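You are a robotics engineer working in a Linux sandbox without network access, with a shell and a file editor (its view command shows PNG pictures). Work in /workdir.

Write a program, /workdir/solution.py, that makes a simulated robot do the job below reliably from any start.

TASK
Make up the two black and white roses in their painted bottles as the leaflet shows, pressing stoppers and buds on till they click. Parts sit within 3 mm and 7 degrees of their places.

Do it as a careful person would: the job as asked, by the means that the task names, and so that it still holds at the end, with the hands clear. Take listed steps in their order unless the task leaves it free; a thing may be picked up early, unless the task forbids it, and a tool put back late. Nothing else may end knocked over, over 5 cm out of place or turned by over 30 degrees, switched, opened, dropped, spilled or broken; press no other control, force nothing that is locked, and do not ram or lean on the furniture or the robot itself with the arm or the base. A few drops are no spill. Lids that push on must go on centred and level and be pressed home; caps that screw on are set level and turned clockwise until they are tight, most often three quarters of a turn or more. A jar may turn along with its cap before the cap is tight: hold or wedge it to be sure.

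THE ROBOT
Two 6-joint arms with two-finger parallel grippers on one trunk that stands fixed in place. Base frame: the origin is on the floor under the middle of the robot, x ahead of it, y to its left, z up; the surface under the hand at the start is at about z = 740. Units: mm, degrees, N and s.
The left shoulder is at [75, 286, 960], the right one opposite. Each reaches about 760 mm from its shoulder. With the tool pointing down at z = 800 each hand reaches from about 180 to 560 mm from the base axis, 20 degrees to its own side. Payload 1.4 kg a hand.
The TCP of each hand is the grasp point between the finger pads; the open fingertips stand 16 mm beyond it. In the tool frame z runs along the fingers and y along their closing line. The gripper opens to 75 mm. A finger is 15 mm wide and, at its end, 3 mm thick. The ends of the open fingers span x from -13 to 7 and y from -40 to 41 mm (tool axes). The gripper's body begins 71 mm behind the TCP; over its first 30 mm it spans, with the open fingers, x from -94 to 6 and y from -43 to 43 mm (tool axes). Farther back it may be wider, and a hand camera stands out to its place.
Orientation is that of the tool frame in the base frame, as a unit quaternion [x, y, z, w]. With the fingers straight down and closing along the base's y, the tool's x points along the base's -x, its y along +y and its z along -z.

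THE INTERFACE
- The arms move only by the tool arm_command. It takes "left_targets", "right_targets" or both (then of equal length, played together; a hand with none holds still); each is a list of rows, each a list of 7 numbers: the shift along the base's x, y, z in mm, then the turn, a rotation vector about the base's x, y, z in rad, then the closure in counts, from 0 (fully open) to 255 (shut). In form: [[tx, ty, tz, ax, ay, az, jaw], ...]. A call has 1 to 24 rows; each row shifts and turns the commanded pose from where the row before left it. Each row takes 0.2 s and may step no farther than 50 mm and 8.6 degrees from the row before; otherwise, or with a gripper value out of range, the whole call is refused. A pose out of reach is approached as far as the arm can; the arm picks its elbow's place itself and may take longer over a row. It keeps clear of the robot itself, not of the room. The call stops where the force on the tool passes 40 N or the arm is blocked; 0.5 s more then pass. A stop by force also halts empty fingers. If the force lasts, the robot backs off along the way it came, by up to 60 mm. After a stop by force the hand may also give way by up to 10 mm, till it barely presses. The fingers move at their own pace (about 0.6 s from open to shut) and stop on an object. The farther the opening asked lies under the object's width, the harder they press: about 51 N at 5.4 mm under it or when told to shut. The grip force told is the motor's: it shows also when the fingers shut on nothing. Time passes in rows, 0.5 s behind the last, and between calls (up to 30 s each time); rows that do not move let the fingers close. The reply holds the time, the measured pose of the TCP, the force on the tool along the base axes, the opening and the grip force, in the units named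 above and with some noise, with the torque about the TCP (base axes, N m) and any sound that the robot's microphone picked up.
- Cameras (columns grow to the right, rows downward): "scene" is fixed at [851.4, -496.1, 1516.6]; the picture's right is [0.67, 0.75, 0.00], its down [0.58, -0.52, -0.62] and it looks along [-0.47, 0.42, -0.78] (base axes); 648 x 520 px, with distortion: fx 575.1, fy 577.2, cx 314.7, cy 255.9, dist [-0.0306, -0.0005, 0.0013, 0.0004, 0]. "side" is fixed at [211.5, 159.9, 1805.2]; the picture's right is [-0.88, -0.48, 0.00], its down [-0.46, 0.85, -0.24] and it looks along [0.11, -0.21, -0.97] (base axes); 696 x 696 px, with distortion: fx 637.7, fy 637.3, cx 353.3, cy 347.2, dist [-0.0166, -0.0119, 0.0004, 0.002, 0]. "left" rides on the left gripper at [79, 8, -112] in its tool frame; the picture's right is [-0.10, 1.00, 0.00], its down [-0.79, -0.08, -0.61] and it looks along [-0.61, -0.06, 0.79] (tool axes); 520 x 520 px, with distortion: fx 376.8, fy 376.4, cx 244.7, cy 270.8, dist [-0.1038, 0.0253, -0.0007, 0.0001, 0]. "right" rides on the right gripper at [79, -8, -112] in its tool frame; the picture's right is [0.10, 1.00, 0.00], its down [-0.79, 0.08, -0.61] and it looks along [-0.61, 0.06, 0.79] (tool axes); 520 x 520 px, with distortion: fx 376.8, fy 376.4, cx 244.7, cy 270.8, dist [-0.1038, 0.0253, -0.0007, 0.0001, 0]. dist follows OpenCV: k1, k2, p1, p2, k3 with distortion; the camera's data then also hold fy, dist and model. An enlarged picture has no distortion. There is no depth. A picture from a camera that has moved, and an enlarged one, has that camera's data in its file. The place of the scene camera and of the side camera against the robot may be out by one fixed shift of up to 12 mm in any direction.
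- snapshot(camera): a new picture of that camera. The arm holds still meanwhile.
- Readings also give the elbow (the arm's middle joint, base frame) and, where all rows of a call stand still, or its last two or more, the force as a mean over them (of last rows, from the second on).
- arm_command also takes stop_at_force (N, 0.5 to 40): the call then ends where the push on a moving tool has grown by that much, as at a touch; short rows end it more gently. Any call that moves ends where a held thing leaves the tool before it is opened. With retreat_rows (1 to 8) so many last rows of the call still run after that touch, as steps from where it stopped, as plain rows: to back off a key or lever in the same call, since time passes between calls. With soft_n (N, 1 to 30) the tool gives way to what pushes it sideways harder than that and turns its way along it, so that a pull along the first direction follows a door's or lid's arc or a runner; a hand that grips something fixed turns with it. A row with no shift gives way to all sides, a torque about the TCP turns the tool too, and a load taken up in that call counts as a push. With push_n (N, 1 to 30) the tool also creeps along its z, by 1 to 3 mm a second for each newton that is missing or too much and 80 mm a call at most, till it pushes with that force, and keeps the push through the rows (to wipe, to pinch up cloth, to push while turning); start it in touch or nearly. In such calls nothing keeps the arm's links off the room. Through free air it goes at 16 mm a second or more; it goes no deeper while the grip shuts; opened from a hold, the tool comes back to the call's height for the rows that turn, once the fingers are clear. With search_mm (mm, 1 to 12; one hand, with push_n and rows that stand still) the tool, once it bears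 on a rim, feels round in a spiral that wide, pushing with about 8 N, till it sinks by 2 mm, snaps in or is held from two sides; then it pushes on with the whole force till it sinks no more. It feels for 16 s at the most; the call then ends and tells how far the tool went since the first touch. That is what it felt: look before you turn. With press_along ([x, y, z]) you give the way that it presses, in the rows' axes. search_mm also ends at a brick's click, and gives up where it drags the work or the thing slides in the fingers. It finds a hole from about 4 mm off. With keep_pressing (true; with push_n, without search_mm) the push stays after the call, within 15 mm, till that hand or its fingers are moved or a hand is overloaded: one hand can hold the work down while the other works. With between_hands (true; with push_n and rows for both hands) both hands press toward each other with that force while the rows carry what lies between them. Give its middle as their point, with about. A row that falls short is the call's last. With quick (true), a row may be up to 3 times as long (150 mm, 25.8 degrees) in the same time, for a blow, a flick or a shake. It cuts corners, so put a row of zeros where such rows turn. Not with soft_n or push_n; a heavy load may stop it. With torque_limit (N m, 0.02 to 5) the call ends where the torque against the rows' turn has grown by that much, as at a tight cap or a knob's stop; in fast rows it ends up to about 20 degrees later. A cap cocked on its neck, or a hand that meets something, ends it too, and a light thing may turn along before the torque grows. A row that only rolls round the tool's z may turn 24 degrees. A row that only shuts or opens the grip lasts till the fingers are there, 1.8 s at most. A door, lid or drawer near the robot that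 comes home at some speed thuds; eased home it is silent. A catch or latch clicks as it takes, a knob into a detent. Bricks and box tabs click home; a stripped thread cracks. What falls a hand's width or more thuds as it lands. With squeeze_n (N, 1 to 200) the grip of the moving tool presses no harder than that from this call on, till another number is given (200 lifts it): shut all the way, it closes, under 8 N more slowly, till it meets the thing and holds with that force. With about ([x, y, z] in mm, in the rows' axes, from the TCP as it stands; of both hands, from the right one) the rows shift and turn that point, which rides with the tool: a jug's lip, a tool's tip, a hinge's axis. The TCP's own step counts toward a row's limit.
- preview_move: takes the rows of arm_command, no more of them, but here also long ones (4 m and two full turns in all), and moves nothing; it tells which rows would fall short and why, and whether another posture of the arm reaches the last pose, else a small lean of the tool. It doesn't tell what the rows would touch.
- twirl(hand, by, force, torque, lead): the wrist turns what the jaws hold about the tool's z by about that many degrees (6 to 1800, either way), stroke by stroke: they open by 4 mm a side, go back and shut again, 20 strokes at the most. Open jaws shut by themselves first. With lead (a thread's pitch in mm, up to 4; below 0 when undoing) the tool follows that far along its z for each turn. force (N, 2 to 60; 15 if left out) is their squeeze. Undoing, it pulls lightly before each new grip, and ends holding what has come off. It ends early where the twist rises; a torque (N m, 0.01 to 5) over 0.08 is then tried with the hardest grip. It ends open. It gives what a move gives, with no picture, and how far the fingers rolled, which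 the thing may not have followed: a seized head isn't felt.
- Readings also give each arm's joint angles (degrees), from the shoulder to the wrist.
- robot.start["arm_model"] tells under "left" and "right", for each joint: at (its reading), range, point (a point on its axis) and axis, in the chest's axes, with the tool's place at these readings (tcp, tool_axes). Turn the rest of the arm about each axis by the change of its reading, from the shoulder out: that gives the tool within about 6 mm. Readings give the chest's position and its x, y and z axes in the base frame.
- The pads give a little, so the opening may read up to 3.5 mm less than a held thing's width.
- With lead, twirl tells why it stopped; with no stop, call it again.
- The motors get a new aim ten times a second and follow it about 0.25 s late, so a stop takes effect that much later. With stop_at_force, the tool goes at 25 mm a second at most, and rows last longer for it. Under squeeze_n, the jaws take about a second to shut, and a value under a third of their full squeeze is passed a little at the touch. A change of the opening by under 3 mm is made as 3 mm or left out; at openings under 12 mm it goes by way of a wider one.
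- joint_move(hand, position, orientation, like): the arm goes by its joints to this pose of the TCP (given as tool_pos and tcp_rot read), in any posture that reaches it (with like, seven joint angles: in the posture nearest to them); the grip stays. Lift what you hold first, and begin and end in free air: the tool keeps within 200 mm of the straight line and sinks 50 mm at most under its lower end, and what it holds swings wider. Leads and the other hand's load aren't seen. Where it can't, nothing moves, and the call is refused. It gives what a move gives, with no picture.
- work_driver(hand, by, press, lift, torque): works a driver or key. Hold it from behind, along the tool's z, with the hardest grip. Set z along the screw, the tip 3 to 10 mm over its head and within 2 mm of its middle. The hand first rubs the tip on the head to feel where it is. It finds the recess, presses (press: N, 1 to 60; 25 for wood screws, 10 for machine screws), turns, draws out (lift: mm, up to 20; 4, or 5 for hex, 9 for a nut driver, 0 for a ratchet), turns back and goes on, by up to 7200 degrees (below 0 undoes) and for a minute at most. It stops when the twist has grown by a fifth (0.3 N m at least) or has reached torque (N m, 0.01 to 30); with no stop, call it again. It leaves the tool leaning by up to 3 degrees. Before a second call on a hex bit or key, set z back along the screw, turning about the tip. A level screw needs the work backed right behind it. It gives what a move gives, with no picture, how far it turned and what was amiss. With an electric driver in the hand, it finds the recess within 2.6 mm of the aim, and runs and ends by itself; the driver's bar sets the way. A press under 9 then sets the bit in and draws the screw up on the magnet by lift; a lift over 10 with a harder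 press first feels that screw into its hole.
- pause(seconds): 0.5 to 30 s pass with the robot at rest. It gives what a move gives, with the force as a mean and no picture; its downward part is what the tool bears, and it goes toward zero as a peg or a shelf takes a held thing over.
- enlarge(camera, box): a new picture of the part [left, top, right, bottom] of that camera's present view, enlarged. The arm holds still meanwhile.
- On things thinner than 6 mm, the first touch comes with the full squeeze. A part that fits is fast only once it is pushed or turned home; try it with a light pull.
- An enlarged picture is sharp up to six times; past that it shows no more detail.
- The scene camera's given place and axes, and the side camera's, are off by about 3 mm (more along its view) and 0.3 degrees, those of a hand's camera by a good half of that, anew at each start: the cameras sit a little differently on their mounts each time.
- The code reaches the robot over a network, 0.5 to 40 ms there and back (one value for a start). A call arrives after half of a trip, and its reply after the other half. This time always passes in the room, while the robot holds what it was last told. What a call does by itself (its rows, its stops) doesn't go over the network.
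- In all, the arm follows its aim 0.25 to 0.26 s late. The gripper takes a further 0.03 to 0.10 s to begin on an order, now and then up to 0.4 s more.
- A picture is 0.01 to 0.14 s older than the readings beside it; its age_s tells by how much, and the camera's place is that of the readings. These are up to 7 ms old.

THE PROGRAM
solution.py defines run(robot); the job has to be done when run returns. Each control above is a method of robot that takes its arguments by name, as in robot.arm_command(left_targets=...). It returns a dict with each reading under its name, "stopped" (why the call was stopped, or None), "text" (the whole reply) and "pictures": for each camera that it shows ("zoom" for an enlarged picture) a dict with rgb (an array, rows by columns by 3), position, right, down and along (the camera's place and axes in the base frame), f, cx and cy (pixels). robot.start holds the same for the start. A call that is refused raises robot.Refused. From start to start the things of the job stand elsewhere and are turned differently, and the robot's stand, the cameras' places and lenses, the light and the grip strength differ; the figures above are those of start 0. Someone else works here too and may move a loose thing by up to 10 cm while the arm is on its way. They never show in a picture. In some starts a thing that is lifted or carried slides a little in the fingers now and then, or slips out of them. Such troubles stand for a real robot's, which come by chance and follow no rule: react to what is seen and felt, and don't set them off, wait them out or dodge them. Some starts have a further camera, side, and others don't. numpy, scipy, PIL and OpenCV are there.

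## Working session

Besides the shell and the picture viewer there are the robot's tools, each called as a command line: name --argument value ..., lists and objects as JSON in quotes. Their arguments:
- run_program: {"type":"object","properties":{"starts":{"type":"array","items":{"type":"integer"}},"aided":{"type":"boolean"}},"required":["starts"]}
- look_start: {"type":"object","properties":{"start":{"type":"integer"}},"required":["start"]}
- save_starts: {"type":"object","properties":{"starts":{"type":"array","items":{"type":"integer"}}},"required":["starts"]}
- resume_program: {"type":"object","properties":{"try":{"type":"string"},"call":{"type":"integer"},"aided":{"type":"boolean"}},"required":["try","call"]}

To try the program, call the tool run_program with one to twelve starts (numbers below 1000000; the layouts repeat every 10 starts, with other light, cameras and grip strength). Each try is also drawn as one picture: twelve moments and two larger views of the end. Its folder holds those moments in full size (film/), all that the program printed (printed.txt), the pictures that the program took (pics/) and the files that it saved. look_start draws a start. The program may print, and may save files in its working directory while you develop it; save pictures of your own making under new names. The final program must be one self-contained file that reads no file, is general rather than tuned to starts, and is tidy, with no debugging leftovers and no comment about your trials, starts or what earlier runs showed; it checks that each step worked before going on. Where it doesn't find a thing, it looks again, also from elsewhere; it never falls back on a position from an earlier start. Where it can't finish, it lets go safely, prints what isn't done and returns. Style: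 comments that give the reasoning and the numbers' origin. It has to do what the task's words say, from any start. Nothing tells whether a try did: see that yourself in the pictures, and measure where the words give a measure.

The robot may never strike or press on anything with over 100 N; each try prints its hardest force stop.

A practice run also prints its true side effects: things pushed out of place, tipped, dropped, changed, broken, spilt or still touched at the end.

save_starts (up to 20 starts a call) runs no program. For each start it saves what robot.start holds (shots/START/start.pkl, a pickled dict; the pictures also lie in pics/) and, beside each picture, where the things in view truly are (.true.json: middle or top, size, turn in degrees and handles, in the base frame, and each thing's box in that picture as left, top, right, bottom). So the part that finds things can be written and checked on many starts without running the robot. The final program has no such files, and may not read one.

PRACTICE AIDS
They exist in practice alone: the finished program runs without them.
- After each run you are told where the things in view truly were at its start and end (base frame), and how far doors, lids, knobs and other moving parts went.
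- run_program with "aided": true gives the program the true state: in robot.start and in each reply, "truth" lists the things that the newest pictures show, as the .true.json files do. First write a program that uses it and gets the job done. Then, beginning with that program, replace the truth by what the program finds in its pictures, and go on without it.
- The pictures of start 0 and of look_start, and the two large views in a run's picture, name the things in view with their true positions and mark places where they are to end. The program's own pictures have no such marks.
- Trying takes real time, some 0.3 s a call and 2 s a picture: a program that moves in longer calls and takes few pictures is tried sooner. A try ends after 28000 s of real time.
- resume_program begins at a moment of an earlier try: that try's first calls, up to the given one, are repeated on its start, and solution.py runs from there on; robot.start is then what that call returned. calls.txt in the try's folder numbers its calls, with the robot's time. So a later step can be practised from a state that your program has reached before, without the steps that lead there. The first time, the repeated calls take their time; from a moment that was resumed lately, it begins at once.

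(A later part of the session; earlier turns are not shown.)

```bash
cd /workdir; cat src/h_kit.py src/i_survey.py src/j_bench.py
```

```text
# --------------------------------------------------------------------------------------
# The kit. Sizes were measured by fitting these shapes to close-ups. Every part has its own
# z along the way it stands in the finished rose, and z = 0 at its foot.
# --------------------------------------------------------------------------------------

def lathe(profile, count=20):
    return np.array([ring(max(r, 0.01), z, count) for r, z in profile])


def tube(radius, height):
    return lathe([(BORE, 0), (radius, 0), (radius, height), (BORE, height)])


def slab(outline, low, high):
    outline = np.array(outline, float)
    middle = outline.mean(0)
    return np.array([np.c_[middle + (outline - middle) * scale, np.full(len(outline), z)]
                     for scale, z in ((1e-3, low), (1, low), (1, high), (1e-3, high))])


def block(length, width, low, high, x=0.0):
    return slab(np.array([(1, 1), (-1, 1), (-1, -1), (1, -1)]) * [length / 2, width / 2] + [x, 0], low, high)


def cup_shape(petals, radius, height):
    """A bowl with a scalloped rim, each petal starting inside the last one, round a hub."""
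    across = np.tile(np.arange(-4, 4) / 4, petals)
    around = np.linspace(0, 2 * np.pi, 8 * petals, endpoint=False) - np.pi / petals
    levels = np.array([0, 0.08, 0.22, 0.45, 0.72, 1])[:, None]
    rise = levels * (1 - 0.13 * across ** 2 * levels)
    r = 6.6 + (radius - 6.6) * np.interp(rise, levels[:, 0], [0, 0.34, 0.57, 0.76, 0.9, 1])
    r += 0.6 * np.where(across == -1, 0, across) * rise
    outer, inner = (np.stack([(r - wall) * np.cos(around), (r - wall) * np.sin(around),
                              height * rise + wall * (1 - levels)], -1) for wall in (0, 1.2))
    return Shape(tube(6.6, 6), np.concatenate([outer, inner[::-1]]))


def leaf_blades():
    along = 39.2 * np.array([0, 0.1, 0.25, 0.4, 0.55, 0.7, 0.85, 1])
    half = np.array([1.6, 6.5, 9.5, 10.4, 9.8, 8, 5.1, 0.8])
    blade = slab(np.r_[np.c_[along, -half], np.c_[along, half][::-1]], -0.6, 0.6)
    blade = carry(pose(about(Y, -37.4), [6.2, 0, 4.6]), blade)
    return [blade, blade * [-1, -1, 1]]


class Hold:
    """A way to hold a part: the fingers close across its axis, on the hull with that number.

    width: its size between the fingers.  heights: where along the axis they may take it, and
    bite: how far they should reach past that place.  pitches: least, best and greatest lean of the
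    tool against the axis, negative toward the camera's side.  sides: the first direction from
    which it grips well and the step to the next (degrees).  cost: how much it is second best.
    """

    def __init__(self, width, heights, pitches, bite=5, sides=(0, 6), hull=0, cost=0):
        self.width, self.heights, self.pitches = width, heights, pitches
        self.bite, self.sides, self.hull, self.cost = bite, sides, hull, cost

    def grasps(self, rng, count, any_pitch):
        """Random poses of the tool in the part's frame, and a cost for each."""
        least, best, greatest = self.pitches
        pitch = rng.uniform(*((-180, 180) if any_pitch else (least, greatest)), count)
        short = self.bite * rng.uniform(-1, 1, count).clip(0)
        R = about(Z, self.sides[0] + self.sides[1] * rng.integers(360, size=count)) @ about(Y, pitch) @ FLIP
        places = np.outer(rng.uniform(*self.heights, count), Z) - (TIP - self.bite + short)[:, None] * R[..., 2]
        return pose(R, places), self.cost + 12 * short / self.bite + (0 if any_pitch else 0.4 * np.abs(pitch - best))


class Kind:
    """What all parts of one sort have in common.

    hulls: convex solids round it.  period: after how many degrees it looks the same.
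    squeeze: the grip (N) that it is held with.  rise: how much it adds to the stack on the stem.
    ledges: at what depths it can catch on its way in, and how far off centre it may be there.
    """

    def __init__(self, name, shape, hulls, holds, period=0, squeeze=12, rise=0, ledges=((0, 1.6),)):
        self.name, self.shape, self.hulls, self.holds = name, shape, hulls, holds
        self.period, self.squeeze, self.rise, self.ledges = period, squeeze, rise, ledges
        self.length = shape.vertices[:, 2].max()
        self.end_over_end = pose(about(X, 180), self.length * Z)
        wrap = ConvexHull(shape.vertices)
        self.rim = shape.vertices[wrap.vertices]
        # It can rest on each facet of its wrapping that has its centre of gravity over it.
        centre = np.average(shape.triangles.mean(1), 0, shape.areas)
        downs, offsets = wrap.equations[:, :3], wrap.equations[:, 3]
        feet = centre - (downs @ centre + offsets)[:, None] * downs
        self.rests = downs[((feet @ downs.T + offsets).max(1) < 0.02) & (downs[:, 2] < 0.5)]
        # A few dozen points, well spread over its skin, stand for it when it is carried.
        start, end = shape.vertices[shape.ends.T]
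        points = np.vstack([start + share * (end - start) for share in (0, 0.3, 0.7)])
        self.skin = points[:1]
        while len(self.skin) < 36:
            self.skin = np.vstack([self.skin, points[norm(points[:, None] - self.skin).min(1).argmax()]])

    def apart(self, R, other):
        """By how many degrees orientations differ, as far as that shows in the outline."""
        tilt = angle(R[..., 2], other[:, 2])
        return np.maximum(tilt, 90 - np.abs(angle(R[..., 0], other[:, 0]) - 90)) if self.period == 180 else tilt


def bottle(shoulder, top, heights):
    wall = [(21.3, 0), (22.8, 2), *shoulder, (11.5, top - 6), (12.3, top - 5), (12.3, top)]
    shape = Shape(lathe([(0, 0), *wall, (9.05, top), (9.05, top - 25), (0, top - 25)], 24))
    hulls = [turned([(22.8, 0), *shoulder[:-1]]), turned([(11.5, top - 22), (11.5, top)])]
    return Kind("bottle", shape, hulls, [Hold(45.4, heights, (-80, -25, 35), 12)], squeeze=40,
                ledges=((0, 1.8), (5, 0.4)))


def cup(name, petals, radius, height):
    hull = turned([(6.6, 0), (0.7 * radius, 0.25 * height), (radius, 0.8 * height), (radius, height)])
    hold = Hold(2 * radius - 1, (height - 4.5, height - 3), (-65, -20, 35), sides=(0, 18 if petals % 2 else 6))
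    return Kind(name, cup_shape(petals, radius, height), [hull], [hold], 360 // petals, squeeze=9, rise=6)


BORE, CORK, CAP_TOP, ROD_TOP = 3.55, 14.0, 26.0, 115.2
BASE_HEIGHT, SOCKET_DEPTH, SLOT_DEPTH = 28.0, 16.0, 15.0
SOCKETS, SLOT = [(8, 52), (8, -52)], (-33, 0)

BASE = Kind("base", Shape(block(90, 190, 0, BASE_HEIGHT),
                          loops=[block(4.6, 51, 0, BASE_HEIGHT, SLOT[0])[2],
                                 *(ring(23.2, BASE_HEIGHT, 24, middle) for middle in SOCKETS)]),
            [box((-45, 45), (-95, 95), (0, BASE_HEIGHT))], [], 180)
PLATE = Kind("name plate", Shape(block(3.8, 50, 0, 40)), [box((-2, 2), (-25, 25), (0, 40))],
             [Hold(50, (29, 32), (-60, -25, 20), 6, (0, 180)), Hold(3.8, (32, 34), (-45, -25, 20), 9, (90, 180), cost=15)],
             180, squeeze=20, ledges=((0, 0.4),))
TALL_BOTTLE = bottle([(22.8, 65), (20.8, 73), (16.7, 81), (12.7, 89), (11.5, 97)], 114.8, (42, 58))
SHORT_BOTTLE = bottle([(22.8, 48.4), (22.5, 56.4), (18.5, 64.4), (13.2, 72.4), (11.55, 80.4)], 94.8, (36, 48))
STEM = Kind("stopper stem", Shape(lathe([(0, 0), (6.45, 0), (7.95, 2.7), (7.95, CORK), (12.3, CORK), (12.3, CAP_TOP - 0.8),
                                         (11.5, CAP_TOP), (2.95, CAP_TOP), (2.95, ROD_TOP - 1.8), (1.9, ROD_TOP), (0, ROD_TOP)])),
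            [turned([(12.3, CORK), (12.3, CAP_TOP)]), turned([(3, CAP_TOP), (3, ROD_TOP)], count=6)],
            [Hold(5.9, (38, 46), (-45, -20, -8), hull=1), Hold(24.6, (21, 22), (-60, -45, 30), 4, cost=25)], squeeze=30)
SPRIG = Kind("leaf sprig", Shape(tube(6.6, 20), *leaf_blades()),
             [turned([(6.6, 0), (6.6, 20)], count=8), *(Solid(blade.reshape(-1, 3)) for blade in leaf_blades())],
             [Hold(13.2, (14.5, 16.5), (-55, -28, 20)), Hold(13.2, (17, 21), (-55, -28, 20), cost=25)], 180, rise=20)
SLEEVE = Kind("sleeve", Shape(tube(6.25, 28)), [turned([(6.25, 0), (6.25, 28)], count=8)],
              [Hold(12.5, (17, 21), (-65, -25, 35)), Hold(12.5, (6, 17), (-65, -25, 35), cost=25)], rise=28)
CALYX = Kind("calyx", Shape(lathe([(BORE, 0), (6.57, 0), (7.9, 2.8), (11.6, 8), (11.6, 10), (BORE, 10)], 10)),
             [turned([(6.6, 0), (11.6, 8), (11.6, 10)], count=10)],
             [Hold(22.1, (8.5, 9.5), (-65, -15, 35), 4, (0, 36))], 36, rise=10)
LARGE_CUP, MEDIUM_CUP, SMALL_CUP = cup("large cup", 5, 28.25, 27), cup("medium cup", 5, 21.85, 27), cup("small cup", 4, 15.4, 24.6)
BUD = Kind("bud", Shape(lathe([(3.5, 13), (3.5, 0.9), (4.4, 0), (6.2, 0), (8.4, 7.6), (8.55, 26), (6.6, 30.8), (5, 30.8),
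                               (5, 31.8), (0, 31.8), (0, 13)])),
           [turned([(6.2, 0), (8.5, 7.6), (8.5, 26), (6, 31.8)], count=8)],
           [Hold(17, (23, 27), (-70, -25, 35), 4)], squeeze=15)
PRESSED = (STEM, BUD)


class Part(Body):
    """One thing of the job. T is None till it has been found."""

    def __init__(self, kind, colour, T=None):
        super().__init__(kind.shape, T, None if kind in (BASE, STEM, TALL_BOTTLE, SHORT_BOTTLE) else colour)
        self.kind, self.colour = kind, colour
        self.grip = None            # its pose in the tool's frame while it is held
        self.host, self.seat = None, None       # what it goes on, and its pose there
        self.done = self.clicked = False
        self.last_seen = np.array([425, 0, 760])

    def __str__(self):
        return self.colour + " " + self.kind.name

    def solids(self):
        return [hull.at(self.T) for hull in self.kind.hulls]


# --------------------------------------------------------------------------------------
# The survey: pictures of the whole bench from both hands, for calibrating and for finding.
# --------------------------------------------------------------------------------------

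PARKED = np.array([-25, -5, 95, 75, 90, -25.0])     # out to its own side, high over the bench
REGION = np.array([[235, -480], [770, 480]])        # where things of the job can lie
# Till it has been looked at, the bench counts as solid up to the top of the tallest part, and
# the leaflet as standing at its nearest.
UNSEEN = [box((200, 1200), (-900, 900), (0, 875)),
          Solid([(x, y, z) for x, z in ((620, 740), (770, 1010), (1100, 1010), (1100, 740)) for y in (-350, 350)])]


def survey_postures(arm, space, count, focus, rng):
    """Postures that between them show all of the arm's half of the bench from several sides,
    and the surroundings of the focus best."""
    targets = rng.uniform([280, -40, 760], [700, 420, 760], (12000, 3)) * [1, arm.side, 1]
    q, cameras = arm.vantages(targets, (240, 380), rng)
    keep = np.flatnonzero(cameras[:, 2, 3] > 960)
    keep = keep[space.gaps(q[keep]) > 20]
    q, cameras = q[keep], cameras[keep]
    x, y = grid(np.arange(*REGION[:, 0], 40), np.arange(-60, REGION[1, 1], 40))
    cells = np.c_[x, y * arm.side, np.full(len(x), 760)]
    seen = carry(inv(cameras), cells)
    across, down = np.moveaxis(seen[..., :2] / np.maximum(seen[..., 2:], 1), -1, 0)
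    clear = (down > -0.66) & (np.abs(across) < 0.6) & ((down < -0.12) | (np.abs(across) < 0.22) & (down < 0.3))
    sights = unit(cameras[:, None, :3, 3] - cells)
    worth = clear * (sights[..., 2] > 0.5) * np.minimum(330 / norm(seen), 1) ** 2
    worth *= np.where(norm((cells - focus)[:, :2]) < 110, 3, 1)
    chosen, novelty = [], np.ones(len(q))
    for _ in range(count):
        best = np.argmax(worth.sum(1) * novelty)
        chosen.append(q[best])
        worth *= np.where(clear[best], 0.7 * np.minimum(0.2 + angle(sights, sights[best]) / 40, 1), 1)
        novelty = np.minimum(novelty, norm(q - q[best]) / 70)
    tour = [arm.q]
    while chosen:
        tour.append(chosen.pop(int(np.abs(np.array(chosen) - tour[-1]).max(1).argmin())))
    return tour[1:]


def survey(arms, solids, count, focus, rng):
    views = []
    for arm, other in (arms, arms[::-1]):
        other.go(Space(other, solids, arm).path(PARKED), 0)
        space = Space(arm, solids, other)
        for q in survey_postures(arm, space, count, focus, rng):
            arm.go(space.path(q))
            views.append(arm.look())
    return views


# --------------------------------------------------------------------------------------
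# The bench: the furniture and the parts.
# --------------------------------------------------------------------------------------

TABLE_TOP, BOARD_TOP = 740.0, 749.0
TABLE = box((200, 1300), (-900, 900), (600, TABLE_TOP))
# What has not been looked at counts as solid. On their way the arms also keep above the height of
# the small parts, since these may have been moved.
BEYOND = [box((200, 1300), (490, 900), (0, 875)), box((200, 1300), (-900, -490), (0, 875)), box((790, 1300), (-900, 900), (0, 1010))]
LOW_GROUND = box((200, 1300), (-900, 900), (600, BOARD_TOP + 28))
# The board and what is fixed on it, as measured in pictures from where the marble base first stands.
BOARD = box((-143, 150), (-360, 360), (-30, 0))
PEGS = [(x, side * y) for side in (1, -1) for x, y in ((5, 160), (-86, 160), (5, 240), (-86, 240), (96, 320), (5, 320), (-86, 320))]
HOLDERS = {(PLATE, "black"): (120, 0, 3), (STEM, "black"): (100, 240, 3), (STEM, "white"): (100, -240, 3)}
BLOCKS = [box((108, 132), (-35, 35), (0, 17.7)), *(box((83, 117), (y - 17, y + 17), (0, 14.4)) for y in (240, -240))]
FITTINGS = [BOARD, *BLOCKS, *(turned([(4, 0), (4, 12)], peg, 6) for peg in PEGS)]


class Bench:
    def __init__(self):
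        self.base = Part(BASE, "white")
        self.board = None           # the frame of the FITTINGS
        self.leaflet, self.clutter = UNSEEN[1], []
        self.parts = []             # in the leaflet's order
        self.add(PLATE, "black", self.base, pose(p=[*SLOT, BASE_HEIGHT - SLOT_DEPTH]))
        bottles = [self.add(kind, colour, self.base, pose(p=[*socket, BASE_HEIGHT - SOCKET_DEPTH]))
                   for kind, colour, socket in zip((TALL_BOTTLE, SHORT_BOTTLE), ("pink", "blue"), SOCKETS)]
        stems = [self.add(STEM, colour, host, pose(p=(host.kind.length - CORK) * Z))
                 for colour, host in zip(("black", "white"), bottles)]
        height = CAP_TOP
        for kind, *colours in ((SPRIG, "green", "green"), (SLEEVE, "green", "green"), (CALYX, "green", "green"),
                               (LARGE_CUP, "white", "black"), (MEDIUM_CUP, "black", "white"),
                               (SMALL_CUP, "white", "black"), (BUD, "black", "white")):
            for colour, stem in zip(colours, stems):
                self.add(kind, colour, stem, pose(about(Z, 90), height * Z))
            height += kind.rise

    def add(self, kind, colour, host, seat):
        part = Part(kind, colour)
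        part.host, part.seat = host, seat
        self.parts.append(part)
        return part

    def standing(self, without=()):
        """All parts whose place is known and that no hand holds."""
        return [part for part in [self.base, *self.parts] if part.T is not None and part.grip is None and part not in without]

    def screens(self, without=()):
        """What may hide a part from a camera."""
        return self.standing(without) + [block.at(self.board) for block in BLOCKS]

    def solids(self, without=()):
        return [TABLE, *BEYOND, self.leaflet, *self.clutter, *(solid.at(self.board) for solid in FITTINGS),
                *(solid for part in self.standing(without) for solid in part.solids())]

    def place_of(self, part):
        """The pose that a part is to have: along its host's axis, and turned as the base is."""
        host = part.host.T
        return pose(swing(self.base.T[:3, 2], host[:3, 2]) @ self.base.T[:3, :3], host[:3, 3]) @ part.seat

    def travel(self, part):
        """How far it goes from the mouth of its hole, or the tip of the stem, to its place."""
        return part.host.kind.length - part.seat[2, 3]
```

```bash
cd /workdir; cat src/k_find.py src/l_grip.py
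```

```text
# --------------------------------------------------------------------------------------
# Finding things. Every view votes with its colours on what fills each small cell of space;
# the outlines of a blob of cells tell which part it may be and how it lies; edges decide.
# --------------------------------------------------------------------------------------

CELL = 4.0
COLOURS = ("black", "white", "green", "pink", "blue", "yellow")
FOUND = 0.33        # the support that tells a part from chance edges, which reach about 0.2
LEAFLET_SLOPE, LEAFLET_WIDTH, LEAFLET_TOP = 60, 420, 1010


def views_of(views, point, radius, count):
    """The nearest views that have a ball round the point free of the robot, from differing sides."""
    ball = point + radius * np.vstack([np.eye(3), -np.eye(3)])
    shown = {}
    for view in views:
        pixels, depth = view.project(ball)
        shown[view] = (view.inside(pixels) & (depth > 50) & (sample(view.clear, pixels) > 0)).mean()
    costs = {view: norm(view.eye - point) / share ** 2 for view, share in shown.items() if share > 0.6}
    chosen = []
    while costs and len(chosen) < count:
        chosen.append(min(costs, key=costs.get))
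        costs = {view: cost * (1 + np.exp(-angle(view.eye - point, chosen[-1].eye - point) / 15))
                 for view, cost in costs.items() if view is not chosen[-1]}
    return chosen


def find_base(base, views):
    """Lay its outline over what looks white at the height of its top, then fit it either way round."""
    points = np.stack(grid(np.arange(230, 640, 12), np.arange(-300, 300, 12), [BASE_TOP]), 1)
    white = seen = 0
    for view in views:
        pixels, depth = view.project(points)
        shown = view.inside(pixels) & (depth > 50) & (sample(view.clear, pixels) > 0)
        white, seen = white + shown * sample(view.mask("white").astype(np.uint8), pixels).astype(int), seen + shown
    points = points[white > 0.55 * seen + 1]
    x, y, yaw = grid(np.arange(280, 590, 6), np.arange(-200, 200, 6), np.arange(-40, 41, 8))
    poses = pose(about(Z, yaw), np.c_[x, y, np.full(len(x), BOARD_TOP)])
    counts = (np.abs(carry(inv(poses), points)[..., :2]) < [45, 95]).all(2).sum(1)
    best = counts >= counts.max() - 1
    middle = np.array([x[best].mean(), y[best].mean(), BOARD_TOP])
    tries = [Body(BASE.shape, pose(about(Z, yaw[best].mean() + half), middle)) for half in (0, 180)]
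    for body in tries:
        fit([body], views_of(views, body.middle, 45, 7), [loose([10, 10, 1], 0.2, 4)], reach=14, starts=60, rounds=5)
    body = max(tries, key=lambda body: body.support)
    note("base", at=body.T[:3, 3], support=[body.support for body in tries])
    if body.support < FOUND:
        raise Trouble("the marble base is not in sight")
    base.T = body.T


def find_leaflet(points):
    """A wedge that holds the leaflet's stand, from the features printed on it."""
    points = points[(points[:, 0] > 560) & (np.abs(points[:, 1]) < 450) & (points[:, 2] > TABLE_TOP + 3)]
    on, normal = flat_patch(points, LEAFLET_SLOPE, 1.5, 8) if len(points) > 12 else (None, None)
    if normal is None:
        return UNSEEN[1]
    middle, along = points[on].mean(0), unit(np.cross(Z, normal))
    up = np.cross(normal, along)
    low, high = np.sort((points[on] - middle) @ along)[[0, -1]]
    ends = min(low - 8, high + 8 - LEAFLET_WIDTH), max(high + 8, low - 8 + LEAFLET_WIDTH)
    foot, top = ((z - middle[2]) / up[2] * up for z in (TABLE_TOP, LEAFLET_TOP))
    note("leaflet", n=on.sum(), foot=middle + foot, span=[low, high], normal=normal * 100)
    return Solid([middle + end * along + corner for end in ends for corner in (foot, top, top - (top - foot)[2] * Z)])


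def blobs(views, known):
    """The colour and the cells of each lump on the bench. known: colours and solids of things
    that are accounted for; where a view shows their colour in their place, it casts no vote."""
    axes = [np.arange(*ends, CELL) for ends in (*REGION.T, (TABLE_TOP + 4, TABLE_TOP + 54))]
    cells = np.stack(grid(*axes), 1).astype(np.float32)
    kinds = len(COLOURS)
    votes = np.zeros((len(cells), 2 * kinds + 2), np.uint8)      # for each colour, void for each, other, unseen
    for view in views:
        code = np.full(view.clear.shape, 2 * kinds, np.uint8)
        for n, colour in enumerate(COLOURS):
            explained = view.cover([solid for own, solid in known if own == colour])
            code[view.mask(colour)] = n + kinds * cv2.dilate(explained, np.ones((5, 5), np.uint8))[view.mask(colour)]
        code[view.clear == 0] = 2 * kinds + 1
        pixels, depth = view.project(cells)
        shown = np.flatnonzero(view.inside(pixels) & (depth > 50) & (depth < 750))
        column, row = pixels[shown].round().astype(int).T
        votes[shown, code[row, column]] += 1
    total, out = votes[:, :-1].sum(1), []
    for n, colour in enumerate(COLOURS):
        filled = np.flatnonzero((votes[:, n] >= 3) & (votes[:, n] > 0.62 * (total - votes[:, n + kinds])))
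        filled = filled[clearance([solid for _, solid in known], cells[filled, None], 0.0, 5.0) > 2]
        block = np.zeros([len(axis) for axis in axes], bool)
        block.flat[filled] = True
        labels = ndimage.label(block, np.ones((3, 3, 3)))[0].ravel()[filled]
        out += [(colour, cells[filled[labels == k]].astype(float)) for k in np.flatnonzero(np.bincount(labels) >= 6)]
    return out


def touching_planes(views, colour, cells, reach):
    """Planes through the cameras that touch the blob's outline in their pictures, as outward
    normals and offsets from the origin."""
    middle, planes = cells.mean(0), []
    ways = ring(1, 0, 12)[:, :2]
    for view in views_of(views, middle, 12, 8):
        pixels, depth = view.project(cells)
        core = np.zeros(view.clear.shape, np.uint8)
        cv2.fillConvexPoly(core, cv2.convexHull(pixels.round().astype(np.int32)), 1)
        near = cv2.distanceTransform(1 - core, cv2.DIST_L2, 3) < reach * view.f / depth.mean()
        mask = (view.mask(colour, reach > 20) & near).astype(np.uint8) * view.clear
        mask = cv2.morphologyEx(mask, cv2.MORPH_OPEN, np.ones((3, 3)))
        labels = cv2.connectedComponents(mask)[1]
        shown = np.argwhere(np.isin(labels, labels[(core & mask) > 0]))[:, ::-1]
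        if len(shown) < 12:
            continue
        tips = shown[(shown @ ways.T).argmax(0)]
        normals = unit(np.cross(view.rays(tips + ways @ [[0, 1], [-1, 0]] + 0.5 * ways), view.rays(tips + 0.5 * ways)))
        # Where the robot or the picture's border cuts the outline off, it is not the thing's own.
        whole = view.inside(tips + 2 * ways) & (sample(view.clear, tips + 2 * ways) > 0)
        planes.append(np.c_[normals, normals @ view.eye][whole])
    return np.vstack(planes + [np.zeros((0, 4))])


def poses_between(kind, planes, middle, rng, count=3):
    """A few differing poses in which a part touches the planes best, each with its misfit."""
    normals, offsets = planes[:, :3], planes[:, 3] - planes[:, :3] @ middle
    rim = kind.rim - kind.shape.middle

    def misfits(R):
        gaps = offsets - ((normals @ R).astype(np.float32) @ rim.T.astype(np.float32)).max(2)
        shift = np.zeros((len(R), 3))
        for width in (20, 5, 2.5, 1.5):
            weight = 1 / (1 + ((gaps - shift @ normals.T) / width) ** 2)
            H = (weight @ (normals[:, :, None] * normals[:, None]).reshape(-1, 9)).reshape(-1, 3, 3) + 1e-3 * np.eye(3)
            shift = np.linalg.solve(H, ((weight * gaps) @ normals)[..., None])[..., 0]
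        return np.log1p(((gaps - shift @ normals.T) / 1.5) ** 2).mean(1), shift

    R = np.concatenate([about(Z, np.arange(0, 360, 6)), Rotation.random(700, random_state=0).as_matrix()])
    costs, out = misfits(R)[0], []
    for _ in range(count):
        best = R[costs.argmin()]
        costs[kind.apart(R, best) < 35] = np.inf
        for width in (10, 4):
            tries = turn(rng.normal(size=(60, 3)) * width * (np.arange(60) > 0)[:, None]) @ best
            cost, shift = misfits(tries)
            best = tries[cost.argmin()]
        out.append((cost.min(), pose(best, middle + shift[cost.argmin()] - best @ kind.shape.middle)))
    return out


def fit_part(part, views, others, shift=2.0, tilt=6.0):
    """Fit one part from about its pose. Petals and facets are tried at several turns."""
    period = part.kind.period if part.kind.period < 180 else 0
    tries = [Body(part.shape, part.T @ pose(about(Z, spin)), part.tint) for spin in np.arange(0, period or 1, 20)]
    for body in tries:
        fit([body], views, [loose(shift, tilt, 10, body.T)], others, reach=2 * shift + 1, starts=12)
    best = max(tries, key=lambda body: body.support)
    part.T, part.support, part.supports, part.seen = best.T, best.support, best.supports, best.seen


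def explain(bench, views, colour, cells, kinds, reach, rng):
    """Parts of the given kinds that the blob might be, each fitted to the edges."""
    if not kinds or np.ptp(cells, axis=0).max() > 170:
        return []
    # The cells end below a bottle's neck.
    planes = touching_planes(views, colour, cells, 85 if colour in ("pink", "blue") else reach)
    if len(planes) < 18:
        return []
    options = sorted(((cost, kind, T) for kind in kinds for cost, T in poses_between(kind, planes, cells.mean(0), rng)),
                     key=lambda option: option[0])
    guesses = [Part(kind, colour, T) for cost, kind, T in options[:4] if cost < min(options[0][0] + 0.35, 1.5 + reach / 35)]
    for guess in guesses:
        fit_part(guess, views_of(views, guess.middle, 0.7 * guess.shape.radius, 6), bench.screens())
    note("lump", colour=colour, at=cells.mean(0), cells=len(cells), best=str([(o[1].name, round(float(o[0]), 2)) for o in options[:2]]), fits=str([(g.kind.name, round(float(g.support), 2)) for g in guesses]))
    return guesses


def find_parts(bench, views, wanted):
    """Look for the wanted parts in the views; those not found are left without a pose."""
    rng = np.random.default_rng(0)
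    for part in wanted:
        part.T = None
    for part in wanted:
        if (part.kind, part.colour) in HOLDERS:
            part.T = bench.board @ pose(p=HOLDERS[part.kind, part.colour])
            fit_part(part, views_of(views, part.middle, 20, 6), bench.screens([part]), 1.5, 1.5)
            note("in holder", part, support=part.support)
            part.T = part.T if part.support > FOUND else None
    known = [("white", bench.leaflet)] + [(part.colour, solid) for part in bench.standing() for solid in part.solids()]
    lumps = blobs(views, known)
    # Thin leaves fill no cells, so for what is still missing the outline is followed farther out.
    for reach in (14, 40):
        guesses = []
        for lump in lumps:
            kinds = {part.kind for part in wanted if part.T is None and part.colour == lump[0]}
            guesses += [(guess, lump) for guess in explain(bench, views, *lump, kinds, reach, rng)]
        for guess, lump in sorted(guesses, key=lambda entry: -entry[0].support):
            free = [part for part in wanted if part.T is None and (part.kind, part.colour) == (guess.kind, guess.colour)]
            if free and guess.support > FOUND and any(lump is other for other in lumps):
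                free[0].T, free[0].support = guess.T, guess.support
                lumps = [other for other in lumps if other is not lump and norm(other[1].mean(0) - guess.middle) > 0.7 * guess.shape.radius]
    # Of two like parts, the one that lies farther left goes on the left rose.
    for one, two in itertools.combinations([part for part in wanted if part.T is not None], 2):
        if str(one) == str(two) and one.middle[1] < two.middle[1]:
            one.T, two.T = two.T, one.T
    # Whatever else is big enough to be real is kept clear of. Blobs come out too large and too
    # tall, and those along the near border are the floor beyond the table's edge.
    boxes = [box(*np.percentile(cells, [3, 97], 0).T.clip(None, 780) + [0, 0.1]) for _, cells in lumps if len(cells) > 400]
    middles = np.array([part.middle for part in bench.standing()])
    bench.clutter = [solid for solid in boxes if solid.distance(middles).min() > 25 and solid.low[0] > REGION[0, 0]]


# --------------------------------------------------------------------------------------
# Choosing a grip. Thousands of random ones are sifted by reach and by clearance.
# --------------------------------------------------------------------------------------

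HOVER = 14.0        # mm over its hole or the stem's tip at which a part is first looked at
LET_GO = 6.0        # mm by which the fingers open to let go
LIFT = 45.0         # mm by which a part is raised from the bench before it is carried


def backed(T, distance):
    """Tool poses drawn back along the fingers."""
    return shifted(T, -distance * T[..., :3, 2])


class Plan:
    """How one arm takes a part and where it lets go of it.

    grasp: the tool in the part's frame.  opening: of the fingers as they come.  goal: the part's
    pose at the end.  drop: how far above its place it must be let go for the fingers to stay
    clear; None if it is only set aside, to be gripped anew.
    """

    def __init__(self, cost, arm, hold, grasp, opening, goal, drop=None):
        self.cost, self.arm, self.hold, self.grasp = cost, arm, hold, grasp
        self.opening, self.goal, self.drop = opening, goal, drop


class Planner:
    """Plans for one part on the bench as it stands."""

    def __init__(self, bench, arms, part, rng):
        self.bench, self.arms, self.part, self.kind, self.rng = bench, arms, part, part.kind, rng
        self.solids = bench.solids([part])
        self.floors = [solid for solid in self.solids if solid.high[2] < BOARD_TOP + 3]
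        self.things = [solid for solid in self.solids if solid not in self.floors]

    @staticmethod
    def strain(arm, poses):
        """A cost for little room at the joints' ends, which corrections need; inf out of reach."""
        q = arm.errors.joints(poses)
        room = np.minimum(q - np.maximum(arm.limits[:, 0], [-180, -180, 45, -180, 0, -180]), arm.limits[:, 1] - q).min(-1)
        return np.where(Space(arm, []).within_limits(q), np.maximum(18 - room, 0), np.inf)

    @staticmethod
    def gaps(arm, poses, solids, opening):
        q = arm.errors.joints(poses)
        return Space(arm, solids, gap=opening).gaps(q.reshape(-1, 6), 12.0).reshape(q.shape[:-1])

    def access(self, arm, poses, opening):
        """A cost for little room round the fingers as they come to tool poses; inf if there is none."""
        room, height = np.zeros(len(poses)), self.gaps(arm, poses, self.floors, opening)
        rows = np.flatnonzero(height > 0.5)
        way = [backed(poses[rows], d) for d in (0, 8, 20, 45, 70)] + [shifted(poses[rows], d * Z) for d in (20, LIFT)]
        room[rows] = self.gaps(arm, np.stack(way), self.things, opening).min(0)
        return np.where(room > 1, 40 / np.maximum(room, 1) + 12 / np.maximum(height, 0.5), np.inf)

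    def takes(self, arm, hold, T, grasps, costs, enough):
        """The rows of the grasps that work on the part at T, with their openings and costs."""
        picks = T @ grasps
        costs = costs + 0.7 * self.strain(arm, picks) + 0.1 * angle(picks[:, :3, 2], -Z)
        order = np.argsort(costs)[:np.isfinite(costs).sum()]
        beside = [hull for n, hull in enumerate(self.kind.hulls) if n != hold.hull]
        found = np.zeros((0, 3))
        # In a tight spot the fingers open less, and may brush a leaf of the part itself.
        for spare, tested, room in ((16, 4 * enough, 1), (16, 12 * enough, 1), (7, 30 * enough, -1)):
            rows, opening = np.setdiff1d(order[:tested], found[:, 0]), min(hold.width + spare, OPEN)
            for hulls, gap, need in ((beside, hold.width, room), (beside, opening, room), ([self.kind.hulls[hold.hull]], opening, 2)):
                hand = hand_spheres(gap, arm.side)
                rows = rows[clearance(hulls, carry(grasps[rows], hand[:, :3]), hand[:, 3]) > need]
            totals = costs[rows] + self.access(arm, picks[rows], opening) + 16 - spare
            found = np.vstack([found, np.c_[rows, np.full(len(rows), opening), totals][np.isfinite(totals)]])
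            if len(found) >= enough:
                break
        return found[:, 0].astype(int), found[:, 1], found[:, 2]

    def placings(self, arm, hold, grasps, costs, T=None):
        """Plans that bring the part to its place: from the pose T, or as it is held if there is none."""
        travel = self.bench.travel(self.part)
        step = {PLATE: 0, SPRIG: 180}.get(self.kind, 1)         # between the turns that it may have
        goals = self.bench.place_of(self.part) @ pose(about(Z, step * self.rng.integers(360, size=len(grasps))))
        places = goals @ grasps
        costs = costs + 1.5 * self.strain(arm, np.stack([places, shifted(places, (travel + HOVER) * Z)])).sum(0)
        if T is None:
            rows = np.argsort(costs)[:min(np.isfinite(costs).sum(), 150)]
            openings, costs, need = 0 * rows, costs[rows], -0.5
        else:
            (rows, openings, costs), need = self.takes(arm, hold, T, grasps, costs, 40), 1
        heights, opening = np.r_[0.5:14:2, np.linspace(15, travel + HOVER, 2 + int(travel / 12))], hold.width + LET_GO
        clear = self.gaps(arm, shifted(places[rows], heights[:, None, None] * Z), self.solids, opening) > need
        drops = heights[np.argmax(np.logical_and.accumulate(clear[::-1])[::-1], 0)]
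        leaving = np.stack([backed(shifted(places[rows], drops[:, None] * Z), d) for d in (8, 20, 45)])
        good = clear[-1] & (drops < min(travel - 6, 13 - need)) & (self.gaps(arm, leaving, self.solids, opening).min(0) > need - 0.5)
        good &= (drops < 1) | (self.kind not in PRESSED)
        return [Plan(costs[i] + 1.2 * drops[i], arm, hold, grasps[rows[i]], openings[i], goals[rows[i]], drops[i])
                for i in np.flatnonzero(good)]

    def direct(self, T):
        """The best plan that takes the part from T straight to its place, or None."""
        plans = [plan for hold, arm in itertools.product(self.kind.holds, self.arms)
                 for plan in self.placings(arm, hold, *hold.grasps(self.rng, 6000, False), T)]
        return min(plans, key=lambda plan: plan.cost, default=None)

    def set_downs(self, arm, hold, grasps, openings, costs):
        """Plans that leave the part, held by one of the grasps, at rest on a free spot of the board."""
        rng, count = self.rng, 12000
        rests = np.vstack([-Z, self.kind.rests])
        # The fingers have to come from above, and lie about level with each other.
        odds = (grasps[:, :3, 2] @ rests.T > 0.35) * np.exp(-(grasps[:, :3, 1] @ rests.T / 0.2) ** 2) + 1e-9
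        odds[:, 0] *= 5
        which, rest = np.unravel_index(rng.choice(odds.size, count, p=odds.ravel() / odds.sum()), odds.shape)
        downs = rests[rest]
        R = about(Z, rng.uniform(0, 360, count)) @ swing(downs, -Z)
        spots = carry(self.bench.board, rng.uniform([-95, -320, 0.8], [110, 320, 0.8], (count, 3)))
        spots -= R @ self.kind.shape.middle * [1, 1, 0] + np.outer((R[:, 2] @ self.kind.rim.T).min(1), Z)
        goals = pose(R, spots)
        puts = goals @ grasps[which]
        costs = costs[which] + 0.7 * self.strain(arm, puts) + 0.1 * angle(puts[:, :3, 2], -Z)
        # The more room it has there, the more ways there are to grip it.
        rows = np.flatnonzero(np.isfinite(costs))
        room = clearance([solid for solid in self.things if solid.high[2] > BOARD_TOP], carry(goals[rows], self.kind.skin), 0.0)
        costs[rows] += np.where(room > 8, 30 - room, np.inf)
        plans = []
        for upright in (True, False):
            own = np.where((R[:, 2, 2] > 0.99) == upright, costs + rng.uniform(0, 15, count), np.inf)
            rows = np.argsort(own)[:min(np.isfinite(own).sum(), 200)]
            totals = costs[rows] + self.access(arm, puts[rows], hold.width + LET_GO)
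            plans += [Plan(total, arm, hold, grasps[which[row]], openings[which[row]], goals[row])
                      for row, total in zip(rows, totals) if total < np.inf][:12]
        return plans

    def best_set_down(self, plans):
        """The plan after which the part is easiest to put in its place, or else nearest upright."""
        plans.sort(key=lambda plan: plan.cost + 0.2 * angle(plan.goal[:3, 2], Z))
        scored = []
        for plan in plans[:24]:
            after = self.direct(plan.goal)
            scored.append((plan.cost + (after.cost if after else 200 + angle(plan.goal[:3, 2], Z)), plan))
            if sum(score < 200 for score, _ in scored) >= 3:
                break
        if not scored:
            raise Trouble("no grip reaches the %s" % self.part)
        return min(scored, key=lambda entry: entry[0])[1]

    def plan(self):
        part = self.part
        if self.kind is SLEEVE:
            # Its ends are alike: whichever suits better is the top.
            ends = [(self.direct(T), T) for T in (part.T, part.T @ SLEEVE.end_over_end)]
            part.T = min(ends, key=lambda end: end[0].cost if end[0] else 999 - end[1][2, 2])[1]
        plan = self.direct(part.T)
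        if plan:
            return plan
        plans = []
        for hold, arm in itertools.product(self.kind.holds, self.arms):
            grasps, costs = hold.grasps(self.rng, 12000, True)
            rows, openings, costs = self.takes(arm, hold, part.T, grasps, costs, 150)
            plans += self.set_downs(arm, hold, grasps[rows], openings, costs) if len(rows) else []
        return self.best_set_down(plans)

    def onward(self, arm, hold, to_place):
        """A plan for the part as the arm now holds it."""
        grasps = np.tile(inv(self.part.grip), (400, 1, 1))
        plans = self.placings(arm, hold, grasps, np.zeros(400)) if to_place else []
        if plans:
            return min(plans, key=lambda plan: plan.cost)
        return self.best_set_down(self.set_downs(arm, hold, grasps[:1], [0], np.zeros(1)))
```

```bash
cd /workdir; sed -n 1,250p src/m_work.py
```

```text
# --------------------------------------------------------------------------------------
# The work: looking, taking a part, putting it in its place and checking it there.
# --------------------------------------------------------------------------------------

POISE = 2.5         # mm over its hole or the stem's tip at which a part is finally lined up


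class Job:
    def __init__(self, robot):
        self.arms = [Arm(robot, "left"), Arm(robot, "right")]
        for arm, other in (self.arms, self.arms[::-1]):
            arm.other = other
        self.bench = Bench()
        self.rng = np.random.default_rng(0)
        self.plan = None
        self.stale = False          # whether the base may have been moved since it was last found

    # ---- moving about ----

    def space(self, arm, others_way=()):
        other, solids = arm.other, self.bench.solids() + [LOW_GROUND]
        if other.held:
            solids += [hull.at(other.tool @ other.held.grip) for hull in other.held.kind.hulls]
        load = carry(arm.held.grip, arm.held.kind.skin) if arm.held else None
        return Space(arm, solids, other, load=load, others_way=others_way)

    def move(self, arm, q, rest=4):
        arm.trim()
        for margin in (14, 25, 25):
            if arm.go(self.space(arm).path(q, margin), rest):
                return
        raise Trouble("the %s arm is stopped on its way" % arm.name)

    def park(self, arm):
        if np.abs(arm.q - PARKED).max() > 4:
            self.move(arm, PARKED, 0)

    def back_off(self, arm):
        """Draw an empty hand back, or raise a full one, till it is in free air."""
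        across, _, along = arm.tool[:3, :3].T
        ways = [Z] if arm.held else unit([-along, across - along, -across - along, across, -across, Z])
        poses = shifted(arm.tool, np.arange(0, 130, 8)[:, None, None] * ways)
        gaps = self.space(arm).gaps(arm.errors.joints(poses).reshape(-1, 6)).reshape(poses.shape[:2])
        if arm.held:
            gaps[0] = min(gaps[0], gaps[gaps > -50].min(initial=0))      # its load may be in a hole or on the stem
        free = np.logical_and.accumulate(gaps > np.minimum(gaps[0], 3) - 1)
        best = np.unravel_index(np.argmax(np.where(free, np.minimum(gaps, 12), -99)), gaps.shape)
        if best[0]:
            arm.glide(poses[best])

    # ---- looking ----

    def look(self, arm, point=None, width=None):
        view = arm.look(point, width)
        view.screens += arm.other.solids()
        return view

    def watch(self, arm, targets, rate, others_way=()):
        """Take a hand to where its camera sees the targets: for each of some things, points in it.
        rate gives a cost to each direction from which it might look."""
        middle, other = np.vstack(list(targets.values())).mean(0), arm.other
        arm.trim()
        q, cameras = arm.vantages(np.tile(middle, (8000, 1)), (180, 380), self.rng)
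        space = self.space(arm, others_way)
        valid = space.within_limits(q)
        q, eyes = q[valid], cameras[valid, :3, 3]
        costs = rate(unit(eyes - middle)) + 0.07 * norm(eyes - middle) + 0.04 * np.abs(q - arm.q).max(1)
        order = np.argsort(costs)[:1200]
        order = order[space.gaps(q[order]) > 16][:80]
        screens = {*self.bench.screens(), *targets, self.bench.leaflet, *other.solids()}
        centres, radii = Space(other, []).spheres(other.q)
        for i in order:
            for thing, points in targets.items():
                costs[i] += 60 * np.any([screen.hides(eyes[i], points) for screen in screens - {thing}], 0).mean()
            offsets = centres[radii > 13] - eyes[i]
            in_line = norm(np.cross(offsets, unit(middle - eyes[i]))) < radii[radii > 13]
            costs[i] += 80 * (in_line & (norm(offsets) < norm(middle - eyes[i]))).any()
        for i in sorted(order, key=costs.__getitem__)[:4]:
            try:
                return self.move(arm, q[i])
            except Trouble:
                continue
        raise Trouble("the %s hand finds no place to look from" % arm.name)

    def first_look(self):
        """Survey the bench, calibrate both arms on it and find everything."""
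        bench = self.bench
        for arm in self.arms:
            arm.take_up()
        # The base is rich in features that both hands can see, and it is where exactness counts.
        views = survey(self.arms, UNSEEN, 19, bench.base.last_seen, self.rng)
        points = adjust(self.arms, views, feature_tracks(views))
        balance_colours(self.arms, views)
        for view in views:
            view.doubt = 0.4
        find_base(bench.base, views)
        bench.board, bench.leaflet = bench.base.T, find_leaflet(points)
        find_parts(bench, views, bench.parts)
        note("survey", views=views, points=points)

    def search(self, part):
        """Survey the bench anew, from other places, for a part that is not where it was."""
        bench = self.bench
        for arm in self.arms:
            arm.trim()
        views = survey(self.arms, bench.solids() + UNSEEN[:1], 15, part.last_seen, self.rng)
        before, self.stale = bench.base.T, False
        find_base(bench.base, views)
        for other in bench.parts:
            if other.done:
                other.T = bench.base.T @ inv(before) @ other.T
        find_parts(bench, views, [other for other in bench.parts if not other.done])
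        note("survey", views=views, missing=str([str(p) for p in bench.parts if p.T is None]))
        # Of two like parts, one is as good as the other.
        for other in bench.parts:
            if part.T is None and str(other) == str(part) and not other.done:
                part.T, other.T = other.T, None
        if part.T is None:
            raise Trouble("the %s is not in sight" % part)

    def lost(self, part):
        part.last_seen, part.T = part.middle, None
        return Trouble("the %s is not where it should be" % part)

    def inspect(self, part):
        """Look at a loose part closely, from several sides."""
        arm = self.arms[int(part.middle[1] < 0)]
        self.park(arm.other)
        ways = [[-0.6, 1, 1.3], [-0.6, -1, 1.3]]
        if part.kind is BUD:
            # Only its ends, a hole and a spiral, tell clearly which way it lies.
            ways = [Z, part.T[:3, 2] + 0.6 * Z, 0.6 * Z - part.T[:3, 2]]
        views = []
        for way in ways:
            self.watch(arm, {part: carry(part.T, part.kind.skin[:8])}, lambda sights: 0.8 * angle(sights, way))
            views.append(self.look(arm, part.middle, 2 * part.shape.radius + 30))
        ends = [np.eye(4), BUD.end_over_end] if part.kind is BUD else [np.eye(4)]
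        tries = [Part(part.kind, part.colour, part.T @ end) for end in ends]
        for guess in tries:
            fit_part(guess, views, self.bench.screens([part]), 2.5)
        best = max(tries, key=lambda guess: guess.support)
        note("inspect", best, *views, support=[guess.support for guess in tries], moved=best.middle - part.middle, tilt=angle(best.T[:3, 2], Z))
        if best.support < FOUND:
            raise self.lost(part)
        part.T = best.T

    # ---- taking ----

    def approach(self, arm, part, grasp, opening):
        """Bring the fingers to a pose on the part, looking once more on the way."""
        self.park(arm.other)
        arm.set_gap(opening, 0)
        ways = arm.errors.joints(backed(part.T @ grasp, np.arange(45, 140, 10)[:, None]))
        self.move(arm, ways[np.argmax(np.minimum(self.space(arm).gaps(ways), 10))])
        before = part.T
        view = self.look(arm, part.middle, 2 * part.shape.radius + 25)
        fit([part], [view], [loose([2, 2, 0.7], 2, 4)], self.bench.screens([part]), reach=5)
        note("approach", part, view, support=part.support, seen=part.seen, moved=step_to(before, part.T))
        if part.support < 0.8 * FOUND and part.seen[0] > 0.15:
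            part.T = before
            raise self.lost(part)
        arm.glide(backed(part.T @ grasp, 2), 2)
        arm.settle(part.T @ grasp, 10 * Z, 1.0, tries=10)
        note("at grasp", miss=step_to(arm.tool, part.T @ grasp))

    def take(self, part, plan):
        arm, width = plan.arm, plan.hold.width
        self.approach(arm, part, plan.grasp, plan.opening)
        arm.set_gap(0, 8, squeeze_n=part.kind.squeeze)
        note("shut", gap=arm.gap, grip=arm.grip)
        if not max(width - 5, 0.8) < arm.gap < width + 3:
            arm.set_gap(plan.opening)
            raise Trouble("the fingers did not close on the %s" % part)
        arm.held, arm.held_gap, part.grip = part, arm.gap, inv(arm.tool) @ part.T
        # The fingers centre the part and square it to their pads.
        spot, axis = carry(part.grip, np.mean(plan.hold.heights) * Z), part.grip[:3, 2]
        part.grip = pose(swing(axis, axis * [1, 0, 1]), spot * [1, 0, 1]) @ shifted(part.grip, -spot)
        miss = step_to(self.mouth_pose(part), part.T)
        arm.glide(shifted(arm.tool, (HOVER - miss[2] if norm(miss[:2]) < 8 else LIFT) * Z))

    @staticmethod
    def grip_spread(arm):
        """Between flat pads a part can slide, and swing about the closing line, more than anything else."""
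        axes = block_diag(*[arm.tool[:3, :3]] * 2)
        return axes @ np.diag(np.array([2.5, 1, 2.5, 2, 6, 2]) ** 2) @ axes.T

    def check_grip(self, arm):
        """See how the part lies in the fingers. False if it cannot be made out."""
        part, tool = arm.held, arm.tool
        part.T = tool @ part.grip
        view = self.look(arm, part.middle, 2 * part.shape.radius + 30)
        view.doubt = 0.3
        tries = []
        for slide, swung in [(0, 0), *itertools.product((0, 8), (20, -20, 40, -40)), (8, 0), (16, 0)]:
            slid = pose(about(Y, swung), (TIP - 5) * Z - slide * tool[2, :3]) @ pose(p=(5 - TIP) * Z)
            tries.append(Body(part.shape, tool @ slid @ part.grip, part.tint))
            fit(tries[-1:], [view], [self.grip_spread(arm)], reach=6)
            if tries[0].support > 0.5:
                break
        best = max(tries, key=lambda body: body.support + 0.08 * (body is tries[0]))
        moved = step_to(part.grip, inv(tool) @ best.T)
        if best.support > 0.8 * FOUND:
            part.T, part.grip = best.T, inv(tool) @ best.T
        note("grip", part, view, support=[tries[0].support, best.support], seen=best.seen, moved=moved, gap=arm.gap)
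        return best.support > 0.8 * FOUND

    def let_go(self, arm, at):
        """Leave the part at that pose. The fingers open as far as gives them most room on both sides."""
        arm.relax()
        part, arm.held = arm.held, None
        part.T, part.grip = at, None
        way = backed(arm.tool, np.array([0, 8, 20, 40])[:, None])
        things = [solid for solid in self.bench.solids() if solid.high[2] > BOARD_TOP + 3]
        openings = np.minimum(self.plan.hold.width + LET_GO + np.array([0, 4, 9, 15]), OPEN)
        arm.set_gap(max(openings, key=lambda opening: Planner.gaps(arm, way, things, opening).min()))
        arm.glide(way[-1])
        self.back_off(arm)

    def set_aside(self, arm, plan, height=0.0):
        part = arm.held
        goal = shifted(plan.goal @ inv(part.grip), height * Z)
        self.park(arm.other)
        self.move(arm, arm.errors.joints(shifted(goal, LIFT * Z)), 0)
        arm.glide(shifted(goal, 1 * Z), 2)
        arm.settle(goal, part.grip[:3, 3], (3, 3, 1), tries=6)
        self.let_go(arm, plan.goal)

    # ---- putting in place ----

    def mouth_pose(self, part):
        """The pose nearest to its present one in which the part's foot is just at its hole's mouth."""
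        place = self.bench.place_of(part)
        R = swing(part.T[:3, 2], place[:3, 2]) @ part.T[:3, :3]
        if part.kind.period == 180:
            R = place[:3, :3] @ about(Z, 0 if R[:, 0] @ place[:3, 0] > 0 else 180)
        return pose(R, carry(place, self.bench.travel(part) * Z))

    def compare(self, part, views, spread, scales):
        """Fit a part and its host to the same views, allowing more and more error till their edges are met.

        The first view is the working hand's and the last the onlooker's. The host stays where it is
        known to be, so whatever it seems to have moved is an error of the arms. Returns the part's
        pose, corrections for the two arms, and which views show the part and which the host.
        """
        host = part.host
        # The stem ends up hidden in the petals, but the last part on it tells where it is.
        things = [part, host] + [top for top in self.bench.parts if top.done and top.host is host and host.kind is STEM][-1:]
        own = loose(2, 0.3, 0.6) if host.kind is BASE else loose(2.5, 0.6, 0.01)
```

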